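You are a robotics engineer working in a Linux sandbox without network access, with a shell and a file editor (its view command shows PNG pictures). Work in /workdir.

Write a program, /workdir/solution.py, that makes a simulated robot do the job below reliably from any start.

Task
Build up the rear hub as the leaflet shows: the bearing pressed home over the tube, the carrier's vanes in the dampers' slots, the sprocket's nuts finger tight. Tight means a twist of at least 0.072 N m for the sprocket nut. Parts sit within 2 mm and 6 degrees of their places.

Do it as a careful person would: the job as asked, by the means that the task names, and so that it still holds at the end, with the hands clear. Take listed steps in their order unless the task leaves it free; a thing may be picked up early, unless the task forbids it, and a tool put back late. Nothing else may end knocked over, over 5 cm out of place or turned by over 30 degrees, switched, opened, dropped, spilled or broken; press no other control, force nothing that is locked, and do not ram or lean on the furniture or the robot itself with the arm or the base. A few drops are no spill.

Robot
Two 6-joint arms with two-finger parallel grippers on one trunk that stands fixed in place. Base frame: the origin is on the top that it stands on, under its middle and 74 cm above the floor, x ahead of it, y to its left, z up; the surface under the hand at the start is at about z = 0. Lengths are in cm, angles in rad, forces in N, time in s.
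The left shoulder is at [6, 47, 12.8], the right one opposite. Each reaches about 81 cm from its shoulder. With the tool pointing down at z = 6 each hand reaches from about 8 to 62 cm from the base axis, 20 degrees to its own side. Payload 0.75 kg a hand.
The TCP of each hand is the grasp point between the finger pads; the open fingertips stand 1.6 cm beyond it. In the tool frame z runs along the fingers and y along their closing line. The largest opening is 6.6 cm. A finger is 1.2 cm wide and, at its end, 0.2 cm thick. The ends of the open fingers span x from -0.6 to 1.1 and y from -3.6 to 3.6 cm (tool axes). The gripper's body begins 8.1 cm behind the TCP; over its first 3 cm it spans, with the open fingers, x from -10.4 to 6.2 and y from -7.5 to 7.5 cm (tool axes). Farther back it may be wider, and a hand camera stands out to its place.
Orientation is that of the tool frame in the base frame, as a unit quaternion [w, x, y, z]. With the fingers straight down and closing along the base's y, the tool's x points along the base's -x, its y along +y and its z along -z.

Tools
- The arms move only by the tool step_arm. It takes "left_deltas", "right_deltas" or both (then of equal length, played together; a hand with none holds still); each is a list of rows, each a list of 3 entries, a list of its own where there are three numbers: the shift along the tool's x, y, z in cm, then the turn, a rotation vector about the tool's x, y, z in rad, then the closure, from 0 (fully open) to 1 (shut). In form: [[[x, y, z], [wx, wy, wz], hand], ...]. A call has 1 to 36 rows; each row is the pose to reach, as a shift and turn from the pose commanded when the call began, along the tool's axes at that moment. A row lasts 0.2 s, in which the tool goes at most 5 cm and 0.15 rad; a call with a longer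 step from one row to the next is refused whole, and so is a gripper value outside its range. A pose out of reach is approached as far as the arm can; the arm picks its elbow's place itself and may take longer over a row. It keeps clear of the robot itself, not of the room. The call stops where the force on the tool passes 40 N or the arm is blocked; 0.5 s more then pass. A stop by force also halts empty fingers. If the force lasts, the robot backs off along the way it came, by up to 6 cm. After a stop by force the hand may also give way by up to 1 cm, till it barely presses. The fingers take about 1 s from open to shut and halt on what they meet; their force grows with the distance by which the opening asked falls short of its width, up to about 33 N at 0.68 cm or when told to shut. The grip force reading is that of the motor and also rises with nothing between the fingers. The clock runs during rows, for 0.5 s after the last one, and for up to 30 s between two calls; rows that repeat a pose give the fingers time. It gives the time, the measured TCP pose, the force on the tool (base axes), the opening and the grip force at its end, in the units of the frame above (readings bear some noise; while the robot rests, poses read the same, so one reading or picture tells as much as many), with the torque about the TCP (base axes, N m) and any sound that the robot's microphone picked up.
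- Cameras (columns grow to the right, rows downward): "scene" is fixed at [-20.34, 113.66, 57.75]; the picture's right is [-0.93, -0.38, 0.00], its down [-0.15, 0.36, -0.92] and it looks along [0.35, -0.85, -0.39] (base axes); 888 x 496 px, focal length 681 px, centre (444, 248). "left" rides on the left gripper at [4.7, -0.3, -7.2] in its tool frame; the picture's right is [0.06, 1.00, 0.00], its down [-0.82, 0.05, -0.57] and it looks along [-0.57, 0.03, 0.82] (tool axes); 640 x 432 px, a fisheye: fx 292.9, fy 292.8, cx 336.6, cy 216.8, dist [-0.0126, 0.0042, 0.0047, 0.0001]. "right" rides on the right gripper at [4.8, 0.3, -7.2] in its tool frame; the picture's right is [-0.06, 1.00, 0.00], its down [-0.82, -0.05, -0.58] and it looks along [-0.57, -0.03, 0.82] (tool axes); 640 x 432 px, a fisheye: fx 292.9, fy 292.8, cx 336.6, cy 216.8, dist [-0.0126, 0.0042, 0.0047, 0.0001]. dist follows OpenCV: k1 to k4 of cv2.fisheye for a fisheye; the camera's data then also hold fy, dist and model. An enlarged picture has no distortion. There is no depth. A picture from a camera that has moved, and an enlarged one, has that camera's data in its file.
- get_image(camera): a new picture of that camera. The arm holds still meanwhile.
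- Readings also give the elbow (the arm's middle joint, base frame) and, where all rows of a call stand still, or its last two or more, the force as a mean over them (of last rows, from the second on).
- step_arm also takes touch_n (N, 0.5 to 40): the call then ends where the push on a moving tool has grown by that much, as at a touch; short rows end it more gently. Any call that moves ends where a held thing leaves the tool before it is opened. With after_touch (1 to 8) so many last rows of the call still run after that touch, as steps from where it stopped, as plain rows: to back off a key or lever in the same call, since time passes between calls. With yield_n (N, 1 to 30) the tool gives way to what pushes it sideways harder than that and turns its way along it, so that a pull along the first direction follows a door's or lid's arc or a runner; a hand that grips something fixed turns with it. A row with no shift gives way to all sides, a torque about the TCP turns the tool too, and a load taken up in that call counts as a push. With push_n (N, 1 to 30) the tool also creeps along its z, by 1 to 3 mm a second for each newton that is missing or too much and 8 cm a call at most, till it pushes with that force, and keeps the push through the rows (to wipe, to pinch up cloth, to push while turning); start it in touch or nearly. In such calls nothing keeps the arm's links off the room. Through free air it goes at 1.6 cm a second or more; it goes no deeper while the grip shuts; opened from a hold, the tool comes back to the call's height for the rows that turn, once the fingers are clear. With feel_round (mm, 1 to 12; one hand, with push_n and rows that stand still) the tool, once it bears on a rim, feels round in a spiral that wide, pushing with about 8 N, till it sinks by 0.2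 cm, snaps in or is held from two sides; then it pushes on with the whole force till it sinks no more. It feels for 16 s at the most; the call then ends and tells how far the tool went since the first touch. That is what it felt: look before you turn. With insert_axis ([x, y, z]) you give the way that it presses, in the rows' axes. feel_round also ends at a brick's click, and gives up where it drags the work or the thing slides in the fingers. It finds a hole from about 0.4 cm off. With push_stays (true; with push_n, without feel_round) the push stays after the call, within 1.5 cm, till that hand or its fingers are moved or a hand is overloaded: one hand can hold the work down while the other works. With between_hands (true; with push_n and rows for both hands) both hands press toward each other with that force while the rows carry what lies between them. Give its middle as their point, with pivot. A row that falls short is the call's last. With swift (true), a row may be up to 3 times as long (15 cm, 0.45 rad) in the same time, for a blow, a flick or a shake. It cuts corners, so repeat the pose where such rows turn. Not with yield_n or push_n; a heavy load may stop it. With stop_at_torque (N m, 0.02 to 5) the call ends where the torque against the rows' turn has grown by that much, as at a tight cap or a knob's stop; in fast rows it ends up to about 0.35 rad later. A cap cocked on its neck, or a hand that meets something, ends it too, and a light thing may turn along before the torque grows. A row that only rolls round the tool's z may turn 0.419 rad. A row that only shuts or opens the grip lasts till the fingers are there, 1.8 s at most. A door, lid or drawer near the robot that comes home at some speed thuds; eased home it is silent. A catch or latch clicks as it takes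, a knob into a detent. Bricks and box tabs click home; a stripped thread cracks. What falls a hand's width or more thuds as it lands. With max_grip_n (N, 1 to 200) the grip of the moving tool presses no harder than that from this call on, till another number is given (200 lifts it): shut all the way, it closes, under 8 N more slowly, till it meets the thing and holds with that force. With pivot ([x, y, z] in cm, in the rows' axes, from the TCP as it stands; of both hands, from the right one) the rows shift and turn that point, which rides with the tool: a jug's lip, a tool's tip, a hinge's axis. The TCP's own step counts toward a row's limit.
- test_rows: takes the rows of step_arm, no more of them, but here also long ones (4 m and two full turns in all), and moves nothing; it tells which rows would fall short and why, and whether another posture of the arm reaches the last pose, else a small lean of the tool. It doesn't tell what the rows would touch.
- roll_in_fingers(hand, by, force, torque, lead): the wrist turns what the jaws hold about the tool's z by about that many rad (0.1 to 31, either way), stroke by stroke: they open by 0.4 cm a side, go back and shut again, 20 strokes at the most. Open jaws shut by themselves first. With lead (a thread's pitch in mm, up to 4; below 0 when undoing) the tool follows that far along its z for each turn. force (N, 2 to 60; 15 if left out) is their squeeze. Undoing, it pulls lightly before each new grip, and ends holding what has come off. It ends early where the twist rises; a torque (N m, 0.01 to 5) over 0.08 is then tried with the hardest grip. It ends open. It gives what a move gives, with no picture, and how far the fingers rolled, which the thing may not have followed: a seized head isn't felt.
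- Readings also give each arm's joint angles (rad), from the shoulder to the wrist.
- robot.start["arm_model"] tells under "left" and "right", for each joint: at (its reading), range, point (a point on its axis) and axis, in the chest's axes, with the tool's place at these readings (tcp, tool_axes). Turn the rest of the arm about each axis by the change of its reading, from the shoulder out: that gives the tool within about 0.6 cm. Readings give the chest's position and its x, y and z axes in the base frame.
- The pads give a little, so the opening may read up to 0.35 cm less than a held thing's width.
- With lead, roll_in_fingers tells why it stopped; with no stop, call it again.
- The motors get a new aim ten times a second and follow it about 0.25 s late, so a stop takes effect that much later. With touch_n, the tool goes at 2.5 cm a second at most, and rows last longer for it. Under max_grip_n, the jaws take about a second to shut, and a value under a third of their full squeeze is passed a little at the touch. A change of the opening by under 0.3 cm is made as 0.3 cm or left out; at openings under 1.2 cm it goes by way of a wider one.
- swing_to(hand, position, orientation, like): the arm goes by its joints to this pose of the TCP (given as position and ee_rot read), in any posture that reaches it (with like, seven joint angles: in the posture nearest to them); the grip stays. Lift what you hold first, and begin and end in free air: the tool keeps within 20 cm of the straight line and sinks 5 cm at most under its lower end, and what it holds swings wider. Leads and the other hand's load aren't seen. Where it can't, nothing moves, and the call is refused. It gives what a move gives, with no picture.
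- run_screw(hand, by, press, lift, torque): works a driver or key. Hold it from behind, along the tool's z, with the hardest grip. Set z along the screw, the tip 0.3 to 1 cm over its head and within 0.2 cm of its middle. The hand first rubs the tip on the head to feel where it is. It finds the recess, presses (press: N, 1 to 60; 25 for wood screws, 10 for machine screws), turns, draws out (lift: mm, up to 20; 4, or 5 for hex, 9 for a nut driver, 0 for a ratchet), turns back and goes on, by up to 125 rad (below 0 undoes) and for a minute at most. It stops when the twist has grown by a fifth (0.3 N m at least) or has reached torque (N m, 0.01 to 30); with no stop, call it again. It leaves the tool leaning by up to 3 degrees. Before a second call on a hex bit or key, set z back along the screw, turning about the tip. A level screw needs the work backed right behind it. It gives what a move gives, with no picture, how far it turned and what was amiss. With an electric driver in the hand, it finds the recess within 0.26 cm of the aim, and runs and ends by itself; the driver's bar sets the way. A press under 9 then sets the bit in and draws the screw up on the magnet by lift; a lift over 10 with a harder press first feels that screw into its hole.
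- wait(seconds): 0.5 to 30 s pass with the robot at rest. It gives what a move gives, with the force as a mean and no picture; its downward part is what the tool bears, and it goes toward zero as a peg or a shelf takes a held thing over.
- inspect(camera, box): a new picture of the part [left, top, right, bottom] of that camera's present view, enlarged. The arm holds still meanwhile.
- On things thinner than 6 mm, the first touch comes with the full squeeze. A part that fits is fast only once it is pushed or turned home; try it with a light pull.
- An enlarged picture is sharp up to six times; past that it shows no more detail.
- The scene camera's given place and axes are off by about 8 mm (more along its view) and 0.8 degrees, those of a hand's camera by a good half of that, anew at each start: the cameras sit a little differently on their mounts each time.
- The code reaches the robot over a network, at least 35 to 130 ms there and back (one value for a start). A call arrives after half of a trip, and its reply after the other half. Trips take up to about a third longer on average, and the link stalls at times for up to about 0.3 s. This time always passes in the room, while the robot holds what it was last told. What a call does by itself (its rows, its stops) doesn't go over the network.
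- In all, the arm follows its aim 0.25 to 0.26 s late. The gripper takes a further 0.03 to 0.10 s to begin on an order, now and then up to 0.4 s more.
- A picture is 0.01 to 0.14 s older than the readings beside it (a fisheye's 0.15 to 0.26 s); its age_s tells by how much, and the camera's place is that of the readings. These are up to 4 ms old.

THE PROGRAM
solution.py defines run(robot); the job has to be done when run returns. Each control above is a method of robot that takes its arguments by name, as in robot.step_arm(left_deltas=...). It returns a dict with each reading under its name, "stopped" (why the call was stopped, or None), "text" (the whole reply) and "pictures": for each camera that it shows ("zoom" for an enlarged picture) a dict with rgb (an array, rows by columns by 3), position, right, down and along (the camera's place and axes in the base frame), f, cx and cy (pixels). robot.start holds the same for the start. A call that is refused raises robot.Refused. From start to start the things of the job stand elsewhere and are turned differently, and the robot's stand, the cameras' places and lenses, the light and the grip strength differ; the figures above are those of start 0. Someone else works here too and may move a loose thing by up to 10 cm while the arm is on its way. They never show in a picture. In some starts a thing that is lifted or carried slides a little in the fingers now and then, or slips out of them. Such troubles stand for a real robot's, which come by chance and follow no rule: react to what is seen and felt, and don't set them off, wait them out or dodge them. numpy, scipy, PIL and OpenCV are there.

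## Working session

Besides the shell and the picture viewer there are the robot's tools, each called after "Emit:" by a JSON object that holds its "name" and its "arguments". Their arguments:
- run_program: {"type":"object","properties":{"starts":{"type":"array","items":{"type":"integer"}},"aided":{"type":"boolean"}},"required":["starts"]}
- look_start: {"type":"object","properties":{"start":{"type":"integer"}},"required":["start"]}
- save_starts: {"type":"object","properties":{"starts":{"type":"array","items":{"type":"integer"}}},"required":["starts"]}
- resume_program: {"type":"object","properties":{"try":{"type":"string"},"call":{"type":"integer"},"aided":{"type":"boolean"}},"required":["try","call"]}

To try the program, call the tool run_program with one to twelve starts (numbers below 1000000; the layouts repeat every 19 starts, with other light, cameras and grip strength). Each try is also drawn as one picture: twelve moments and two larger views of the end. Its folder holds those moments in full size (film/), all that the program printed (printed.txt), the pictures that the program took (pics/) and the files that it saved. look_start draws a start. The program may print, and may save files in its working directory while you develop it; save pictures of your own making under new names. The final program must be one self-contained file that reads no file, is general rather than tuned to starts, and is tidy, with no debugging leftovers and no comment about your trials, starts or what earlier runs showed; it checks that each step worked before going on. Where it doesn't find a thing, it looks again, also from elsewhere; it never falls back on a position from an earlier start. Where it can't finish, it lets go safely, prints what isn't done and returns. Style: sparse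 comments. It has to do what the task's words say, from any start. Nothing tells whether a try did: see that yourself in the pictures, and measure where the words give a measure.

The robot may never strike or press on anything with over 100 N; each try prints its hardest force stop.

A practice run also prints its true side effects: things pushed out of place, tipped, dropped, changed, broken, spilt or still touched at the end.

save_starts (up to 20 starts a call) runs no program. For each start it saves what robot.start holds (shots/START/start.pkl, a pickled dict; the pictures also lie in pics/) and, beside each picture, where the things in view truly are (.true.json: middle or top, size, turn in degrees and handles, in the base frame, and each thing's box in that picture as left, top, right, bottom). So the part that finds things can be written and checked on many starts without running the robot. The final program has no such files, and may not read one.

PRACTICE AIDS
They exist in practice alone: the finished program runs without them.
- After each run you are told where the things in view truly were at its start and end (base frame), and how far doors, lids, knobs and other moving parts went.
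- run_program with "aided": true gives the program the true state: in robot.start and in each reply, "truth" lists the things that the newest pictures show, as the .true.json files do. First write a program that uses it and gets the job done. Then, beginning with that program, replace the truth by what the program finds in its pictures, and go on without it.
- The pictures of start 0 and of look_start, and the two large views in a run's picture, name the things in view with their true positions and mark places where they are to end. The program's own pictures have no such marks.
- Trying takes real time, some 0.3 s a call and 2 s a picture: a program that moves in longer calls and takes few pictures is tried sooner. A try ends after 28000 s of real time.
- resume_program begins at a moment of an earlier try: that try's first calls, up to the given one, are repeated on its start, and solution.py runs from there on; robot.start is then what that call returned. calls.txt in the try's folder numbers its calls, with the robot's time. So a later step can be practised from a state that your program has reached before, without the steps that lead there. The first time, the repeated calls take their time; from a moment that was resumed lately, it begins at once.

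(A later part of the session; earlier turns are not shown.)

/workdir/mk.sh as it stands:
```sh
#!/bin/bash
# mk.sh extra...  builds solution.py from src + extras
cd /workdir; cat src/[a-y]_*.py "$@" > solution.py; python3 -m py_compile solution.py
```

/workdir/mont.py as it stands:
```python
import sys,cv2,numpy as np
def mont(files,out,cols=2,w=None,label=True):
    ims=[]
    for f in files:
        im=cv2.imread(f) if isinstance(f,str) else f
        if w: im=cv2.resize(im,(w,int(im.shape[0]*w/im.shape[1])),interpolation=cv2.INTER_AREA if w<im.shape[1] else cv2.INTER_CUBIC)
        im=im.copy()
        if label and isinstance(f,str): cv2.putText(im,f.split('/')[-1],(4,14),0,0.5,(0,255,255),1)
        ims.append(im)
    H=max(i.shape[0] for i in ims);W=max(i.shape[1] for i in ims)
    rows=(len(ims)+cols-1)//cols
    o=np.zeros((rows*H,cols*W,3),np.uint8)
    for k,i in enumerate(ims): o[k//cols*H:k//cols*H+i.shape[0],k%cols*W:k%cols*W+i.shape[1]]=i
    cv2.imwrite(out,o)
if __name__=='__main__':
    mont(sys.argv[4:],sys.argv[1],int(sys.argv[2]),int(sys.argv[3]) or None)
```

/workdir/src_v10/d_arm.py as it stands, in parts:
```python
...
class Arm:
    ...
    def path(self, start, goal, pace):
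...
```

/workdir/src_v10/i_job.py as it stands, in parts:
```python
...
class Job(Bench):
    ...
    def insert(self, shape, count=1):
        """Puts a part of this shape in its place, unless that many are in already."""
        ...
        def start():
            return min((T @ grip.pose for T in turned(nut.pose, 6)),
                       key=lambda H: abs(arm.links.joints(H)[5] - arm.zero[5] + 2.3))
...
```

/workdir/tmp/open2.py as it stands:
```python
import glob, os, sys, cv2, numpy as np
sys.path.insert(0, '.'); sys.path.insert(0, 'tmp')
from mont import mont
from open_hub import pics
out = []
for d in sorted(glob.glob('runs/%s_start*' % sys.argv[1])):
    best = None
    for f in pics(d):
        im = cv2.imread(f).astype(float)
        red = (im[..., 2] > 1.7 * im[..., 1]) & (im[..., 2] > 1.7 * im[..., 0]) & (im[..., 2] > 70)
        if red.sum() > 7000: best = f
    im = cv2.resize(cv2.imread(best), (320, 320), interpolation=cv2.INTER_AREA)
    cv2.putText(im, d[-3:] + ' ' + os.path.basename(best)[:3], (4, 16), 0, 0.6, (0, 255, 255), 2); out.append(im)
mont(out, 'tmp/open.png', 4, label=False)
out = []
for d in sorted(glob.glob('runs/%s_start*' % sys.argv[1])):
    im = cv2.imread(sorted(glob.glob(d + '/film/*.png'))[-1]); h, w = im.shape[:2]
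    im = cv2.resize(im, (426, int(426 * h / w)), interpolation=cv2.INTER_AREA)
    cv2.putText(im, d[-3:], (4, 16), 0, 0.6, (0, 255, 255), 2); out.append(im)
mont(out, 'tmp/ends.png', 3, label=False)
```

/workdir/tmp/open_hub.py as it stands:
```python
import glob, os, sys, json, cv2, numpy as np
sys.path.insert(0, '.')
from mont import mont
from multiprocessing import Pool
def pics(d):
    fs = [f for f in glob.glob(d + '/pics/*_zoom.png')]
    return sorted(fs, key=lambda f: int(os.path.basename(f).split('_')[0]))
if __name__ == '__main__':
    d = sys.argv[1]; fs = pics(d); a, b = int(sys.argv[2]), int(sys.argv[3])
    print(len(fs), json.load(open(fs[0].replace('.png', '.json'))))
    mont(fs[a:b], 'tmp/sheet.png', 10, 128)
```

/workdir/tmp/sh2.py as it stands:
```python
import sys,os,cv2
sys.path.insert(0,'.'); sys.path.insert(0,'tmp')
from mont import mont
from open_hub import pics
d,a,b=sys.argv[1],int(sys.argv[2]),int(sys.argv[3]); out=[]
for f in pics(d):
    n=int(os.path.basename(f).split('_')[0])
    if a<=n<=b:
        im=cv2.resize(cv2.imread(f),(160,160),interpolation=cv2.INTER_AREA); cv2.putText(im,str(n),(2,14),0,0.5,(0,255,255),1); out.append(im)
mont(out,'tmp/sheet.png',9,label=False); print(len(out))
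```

```bash
cd /workdir; PYTHONPATH=.:tmp:$PYTHONPATH python3 tmp/open2.py 057; python3 tmp/sh2.py runs/057_start620 740 850; tail -90 runs/057_start620/calls.txt | tr '\n' ';'; ls runs/057_start620 runs/057_start620/film
```

```text
10
753 1287.7 s step_arm;754 1288.8 s step_arm;755 1294.2 s step_arm;756 1295.2 s step_arm;757 1298.9 s step_arm;758 1299.9 s step_arm;759 1305.4 s step_arm;760 1306.4 s step_arm;761 1310.1 s step_arm;762 1311.1 s step_arm;763 1318.7 s step_arm;764 1319.6 s step_arm;765 1323.4 s step_arm;766 1324.4 s step_arm;767 1327.2 s step_arm;768 1328.4 s step_arm;769 1329.6 s step_arm;770 1330.5 s step_arm;771 1331.9 s step_arm;772 1335.1 s step_arm;773 1335.1 s inspect;774 1339.8 s step_arm;775 1344.0 s step_arm;776 1344.0 s inspect;777 1347.4 s step_arm;778 1347.5 s inspect;779 1349.0 s step_arm;780 1350.6 s step_arm;781 1351.5 s step_arm;782 1352.5 s step_arm;783 1353.7 s step_arm;784 1354.7 s step_arm;785 1355.8 s step_arm;786 1355.9 s inspect;787 1357.9 s step_arm;788 1358.8 s step_arm;789 1359.8 s step_arm;790 1360.8 s step_arm;791 1361.8 s step_arm;792 1362.7 s step_arm;793 1364.1 s step_arm;794 1366.5 s step_arm;795 1366.5 s inspect;796 1371.4 s step_arm;797 1375.4 s step_arm;798 1375.4 s inspect;799 1380.2 s step_arm;800 1385.0 s step_arm;801 1385.0 s inspect;802 1386.5 s step_arm;803 1388.4 s step_arm;804 1389.4 s step_arm;805 1390.4 s step_arm;806 1391.3 s step_arm;807 1392.3 s step_arm;808 1393.5 s step_arm;809 1394.5 s step_arm;810 1395.4 s step_arm;811 1396.4 s step_arm;812 1396.5 s inspect;813 1398.4 s step_arm;814 1399.5 s step_arm;815 1400.5 s step_arm;816 1401.7 s step_arm;817 1406.5 s step_arm;818 1410.2 s step_arm;819 1410.3 s inspect;820 1413.8 s step_arm;821 1413.9 s inspect;822 1415.3 s step_arm;823 1417.1 s step_arm;824 1418.1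 s step_arm;825 1419.0 s step_arm;826 1420.0 s step_arm;827 1421.0 s step_arm;828 1421.9 s step_arm;829 1422.9 s step_arm;830 1423.9 s step_arm;831 1424.8 s step_arm;832 1426.0 s step_arm;833 1426.1 s inspect;834 1428.0 s step_arm;835 1429.0 s step_arm;836 1430.0 s step_arm;837 1430.9 s step_arm;838 1432.3 s step_arm;839 1436.9 s step_arm;840 1441.0 s step_arm;841 1441.1 s inspect;842 1446.0 s step_arm;runs/057_start620:
calls.txt
film
film.png
pics
printed.txt
solution.py

runs/057_start620/film:
00_0s.png
01_38s.png
02_109s.png
03_172s.png
04_239s.png
05_334s.png
06_523s.png
07_713s.png
08_925s.png
09_1085s.png
10_1272s.png
11_1446s.png
```

View /workdir/tmp/open.png

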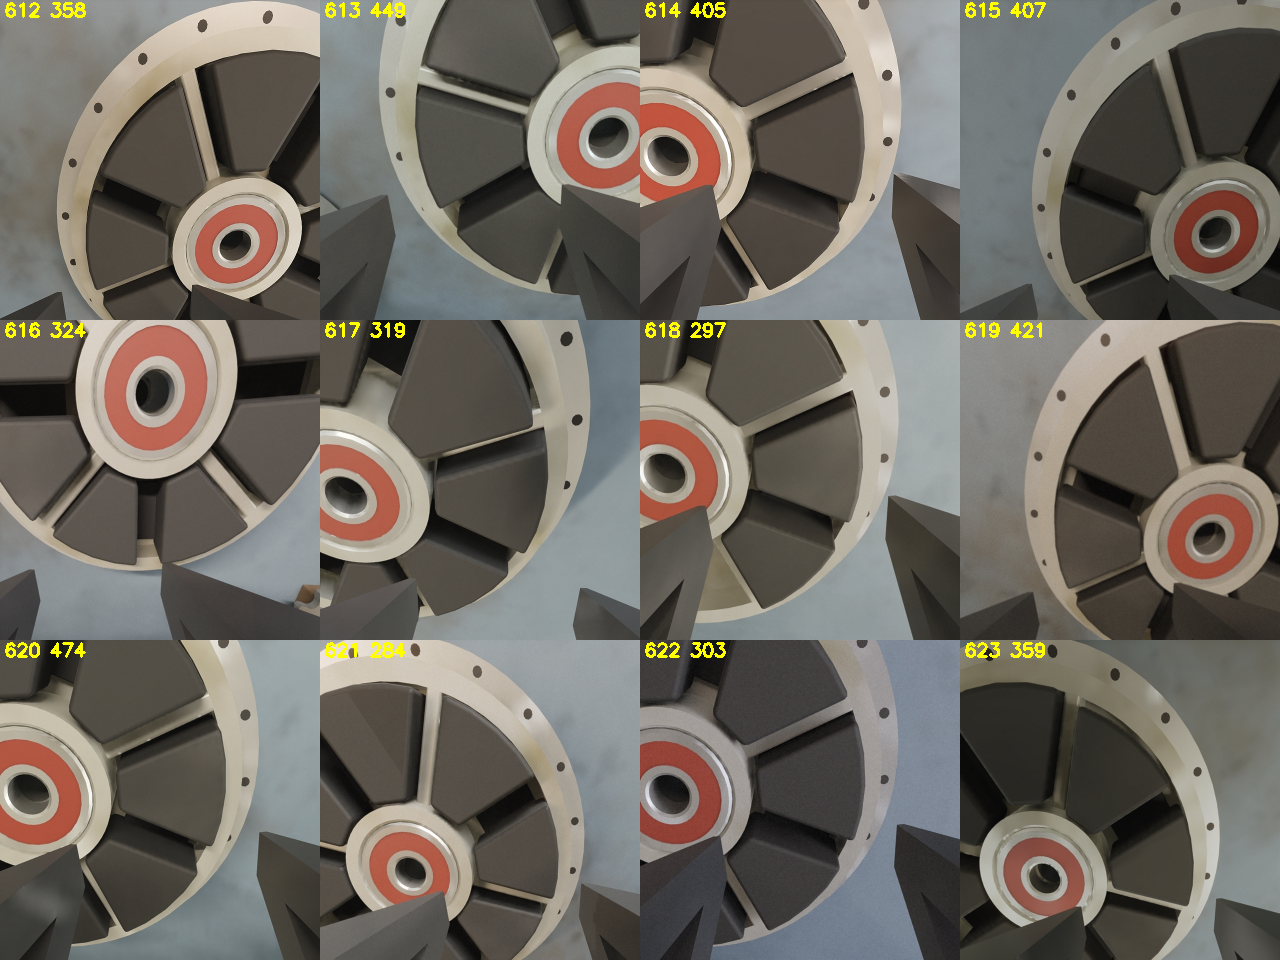

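View /workdir/tmp/ends.png

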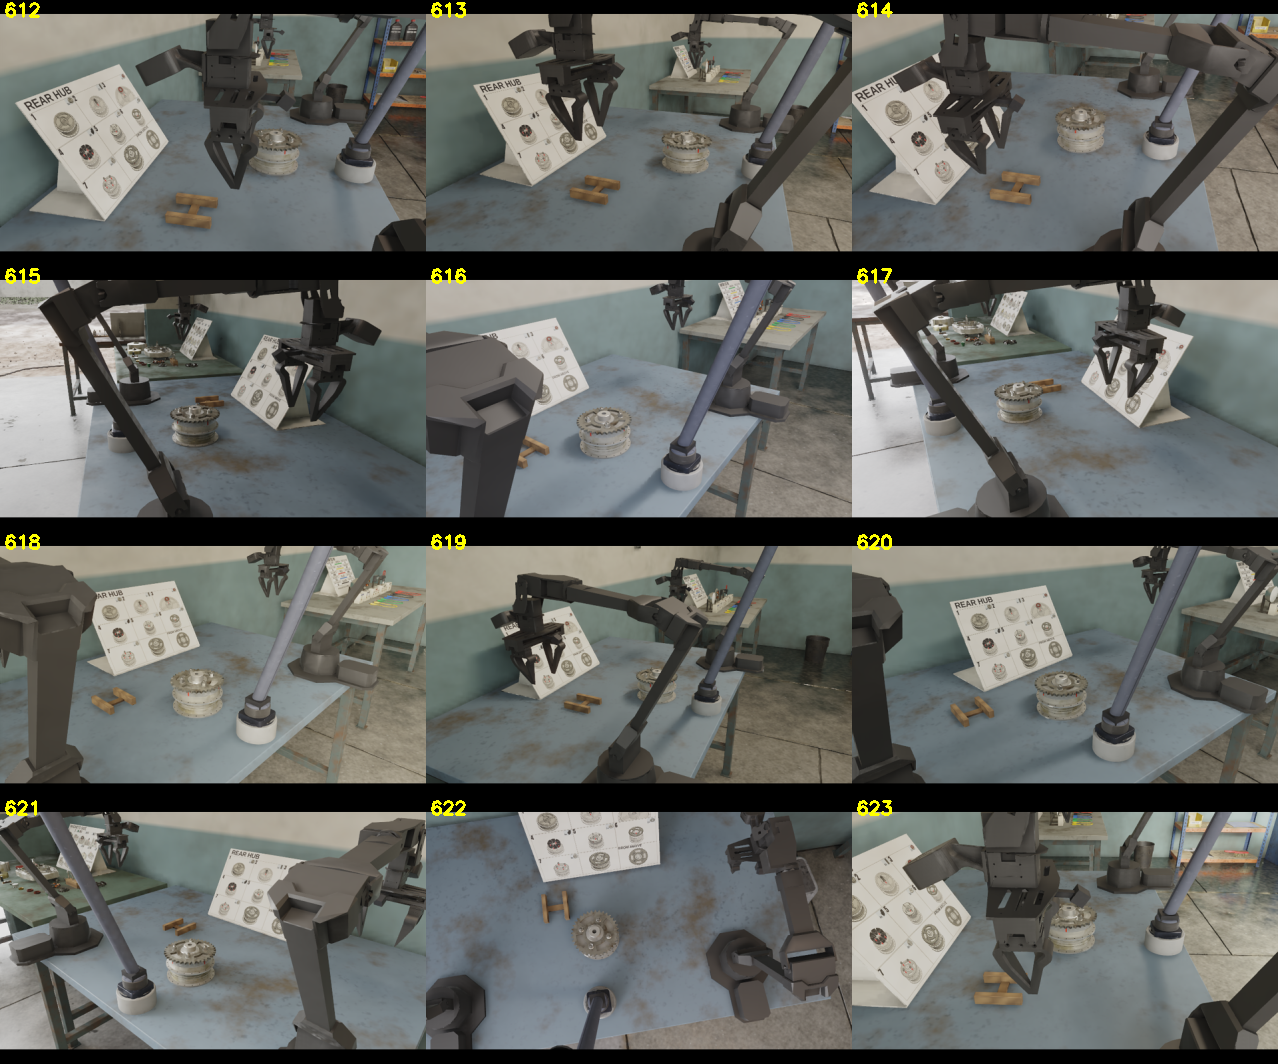

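View /workdir/tmp/sheet.png

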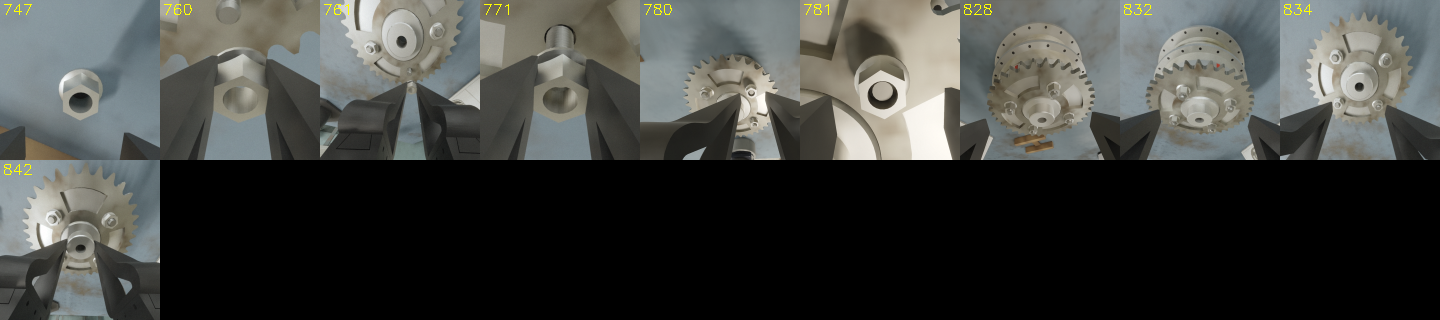

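```bash
cd /workdir && cp solution.py tmp/final_v10.py && cat > solution.py <<'EOF'
def run(robot):
    print(robot.start['text'][:1500])
    r = robot.wait(seconds=0.5)
    print({k: v for k, v in r.items() if k.startswith('left')})
    robot.inspect(camera='left', box=[122, 0, 550, 428])
    robot.inspect(camera='scene', box=[300, 150, 620, 420])
EOF
```

```text
(no output)
```

Emit:
{"name": "resume_program", "arguments": {"try": "057_start620", "call": 814, "aided": true}}

```text
start 620: the program ran to its end; ended at 1401 s after 3 calls; force stops 1, the hardest at 40 N; side effects: hub carrier is still touched; picture: runs/058_start620/film.png
truly, at the start (base frame, cm): rear wheel hub middle [32.9, 3.6, 3.5], turned 92.0 degrees; distance tube middle [31.1, -33.2, 2.4], turned -149.0 degrees; rubber damper middle [45.7, -34.7, 1.2], turned 89.0 degrees; rubber damper middle [19.6, -13.0, 1.2], turned -8.0 degrees; rubber damper middle [21.0, -29.3, 1.2], turned -55.0 degrees; rubber damper middle [40.5, -40.8, 1.2], turned 89.0 degrees; sprocket carrier middle [31.9, -15.6, 2.3], turned -78.0 degrees; rear sprocket middle [34.5, 21.0, 2.5], turned -90.0 degrees; wheel bearing middle [20.3, 0.4, 0.6], turned 46.0 degrees; sprocket nut middle [15.7, 22.7, 0.5], turned -117.0 degrees; sprocket nut middle [14.8, 1.0, 0.5], turned 144.0 degrees; sprocket nut middle [34.6, 28.4, 0.5], turned 147.0 degrees; sprocket nut middle [21.9, 6.4, 0.5], turned -68.0 degrees; leaflet middle [57.5, -6.3, 13.3], turned -80.0 degrees
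truly, at the end (base frame, cm): rear wheel hub middle [22.6, -1.4, 3.5], turned 93.0 degrees; distance tube middle [22.6, -1.5, 3.4], turned 111.0 degrees; rubber damper middle [22.3, 2.4, 5.8], turned 93.0 degrees; rubber damper middle [26.5, -1.1, 5.8], turned 3.0 degrees; rubber damper middle [22.8, -5.2, 5.8], turned -86.0 degrees; rubber damper middle [18.8, -1.5, 5.8], turned -177.0 degrees; sprocket carrier middle [22.5, -1.2, 8.0], turned -87.0 degrees; rear sprocket middle [22.5, -1.1, 8.3], turned -176.0 degrees; wheel bearing middle [22.6, -1.4, 6.5], turned 71.0 degrees; sprocket nut middle [19.5, -4.5, 9.2], turned -140.0 degrees; sprocket nut middle [19.1, 1.8, 8.9], turned 105.0 degrees; sprocket nut middle [25.9, -4.1, 9.3], turned 144.0 degrees; sprocket nut middle [25.5, 2.2, 9.0], turned -56.0 degrees; leaflet middle [57.5, -6.3, 13.3], turned -80.0 degrees
clock: 1399.5
left_position: [22.85, -1.22, 10.81]
left_ee_rot: [0.009, 0.68, 0.733, 0.011]
left_contact_force: [0.2, -0.3, -3.7]
left_moment: [0.01, 0.04, 0.0]
left_width: 3.57
left_grasp_force: 29.2
left_joint angles: [1.246, 0.572, 0.0, 1.133, -0.028, 1.433, -0.246]
left_elbow: [12.81, 26.89, 34.79]
right_position: [28.02, -46.83, 26.01]
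right_ee_rot: [0.007, 0.031, 0.999, 0.017]
right_contact_force: [-1.0, 0.2, 0.5]
right_moment: [-0.03, -0.04, 0.03]
right_width: 6.61
right_grasp_force: 0.1
right_joint angles: [-0.024, -0.463, 0.0, 1.911, 0.035, 1.679, 0.042]
right_elbow: [-2.1, -46.81, 42.29]
left joints allow a turn about the tool's z of: [2.793, -3.142]
chest position: [-0.02, -0.0, 12.79]
chest axes: [[1.0, 0.0, 0.0], [0.0, 1.0, 0.0], [0.0, 0.0, 1.0]]
stops so far: 1, the hardest at 40 N
stopped in row 2 (left hand): the force on the tool passed its limit at 40 N (the readings are from after the stop); the commanded pose is now the measured one
{'left_position': [22.85, -1.23, 10.8], 'left_ee_rot': [0.009, 0.68, 0.733, 0.011], 'left_contact_force': [-0.3, 0.5, -4.2], 'left_mean force': [-0.39, 0.16, -3.8], 'left_moment': [0.03, 0.0, -0.02], 'left_width': 3.57, 'left_grasp_force': 28.5, 'left_joint angles': [1.246, 0.572, 0.0, 1.131, -0.028, 1.433, -0.246], 'left_elbow': [12.81, 26.8, 34.8]}
```

```bash
cd /workdir && ./mk.sh && md5sum solution.py tmp/final_v10.py runs/057_start623/solution.py && cat > tmp/open4.py <<'EOF'
import glob, os, sys, cv2, numpy as np
sys.path.insert(0, '.'); sys.path.insert(0, 'tmp')
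from mont import mont
from open_hub import pics
out = []
for s in sys.argv[2:]:
    d = 'runs/%s_start%s' % (sys.argv[1], s)
    P = pics(d); last = 0
    for k, f in enumerate(P):
        im = cv2.imread(f).astype(float)
        red = (im[..., 2] > 1.7 * im[..., 1]) & (im[..., 2] > 1.7 * im[..., 0]) & (im[..., 2] > 70)
        if red.sum() > 7000: last = k
    for f in [P[last - 2], P[last], P[last + 2]]:
        im = cv2.resize(cv2.imread(f), (250, 250), interpolation=cv2.INTER_AREA)
        cv2.putText(im, d[-3:] + ' ' + os.path.basename(f)[:3], (4, 16), 0, 0.6, (0, 255, 255), 2); out.append(im)
mont(out, 'tmp/open.png', 6, label=False)
EOF
PYTHONPATH=.:tmp:$PYTHONPATH python3 tmp/open4.py 057 613 614 615 617 623 622; python3 tmp/sh2.py runs/057_start621 85 175
```

```text
e685a130ec0d92fdb14bcf7798052f2b  solution.py
e685a130ec0d92fdb14bcf7798052f2b  tmp/final_v10.py
e685a130ec0d92fdb14bcf7798052f2b  runs/057_start623/solution.py
13
```

View /workdir/tmp/open.png

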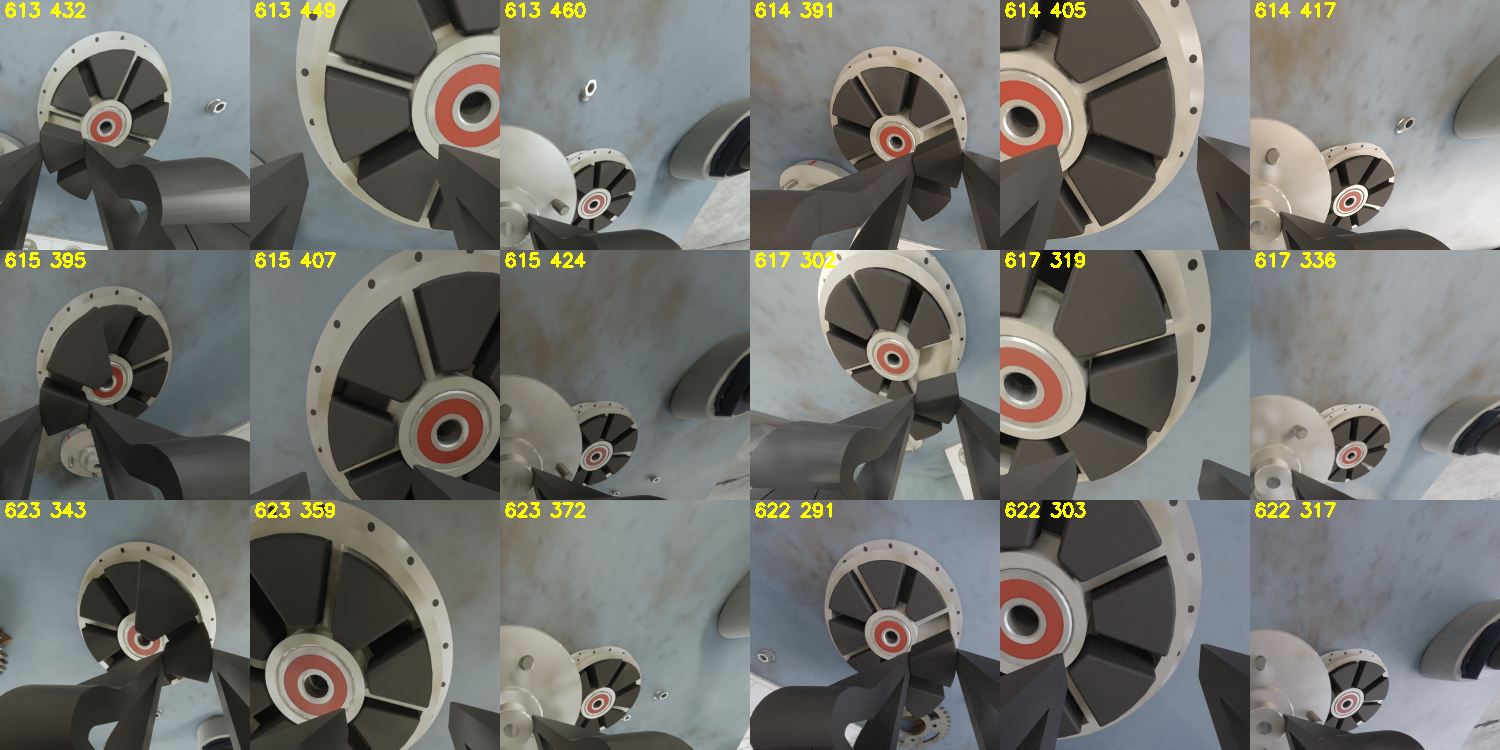

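View /workdir/tmp/sheet.png

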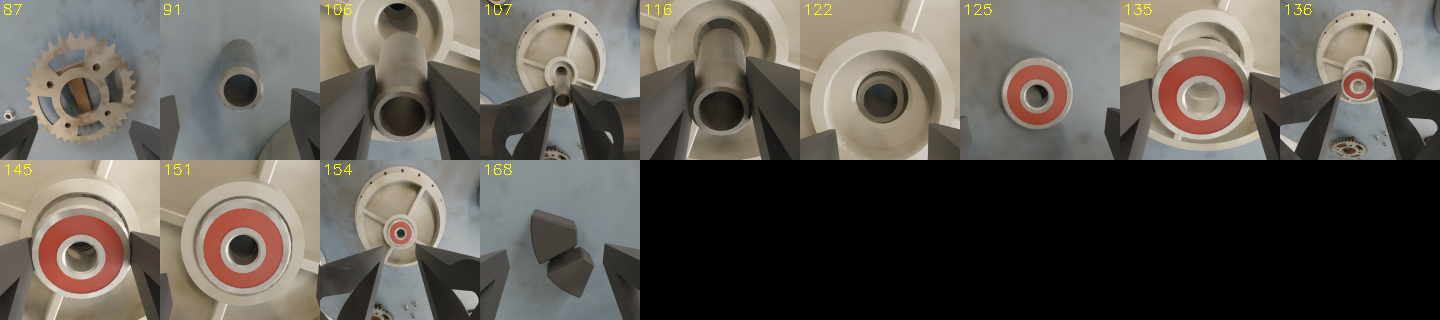

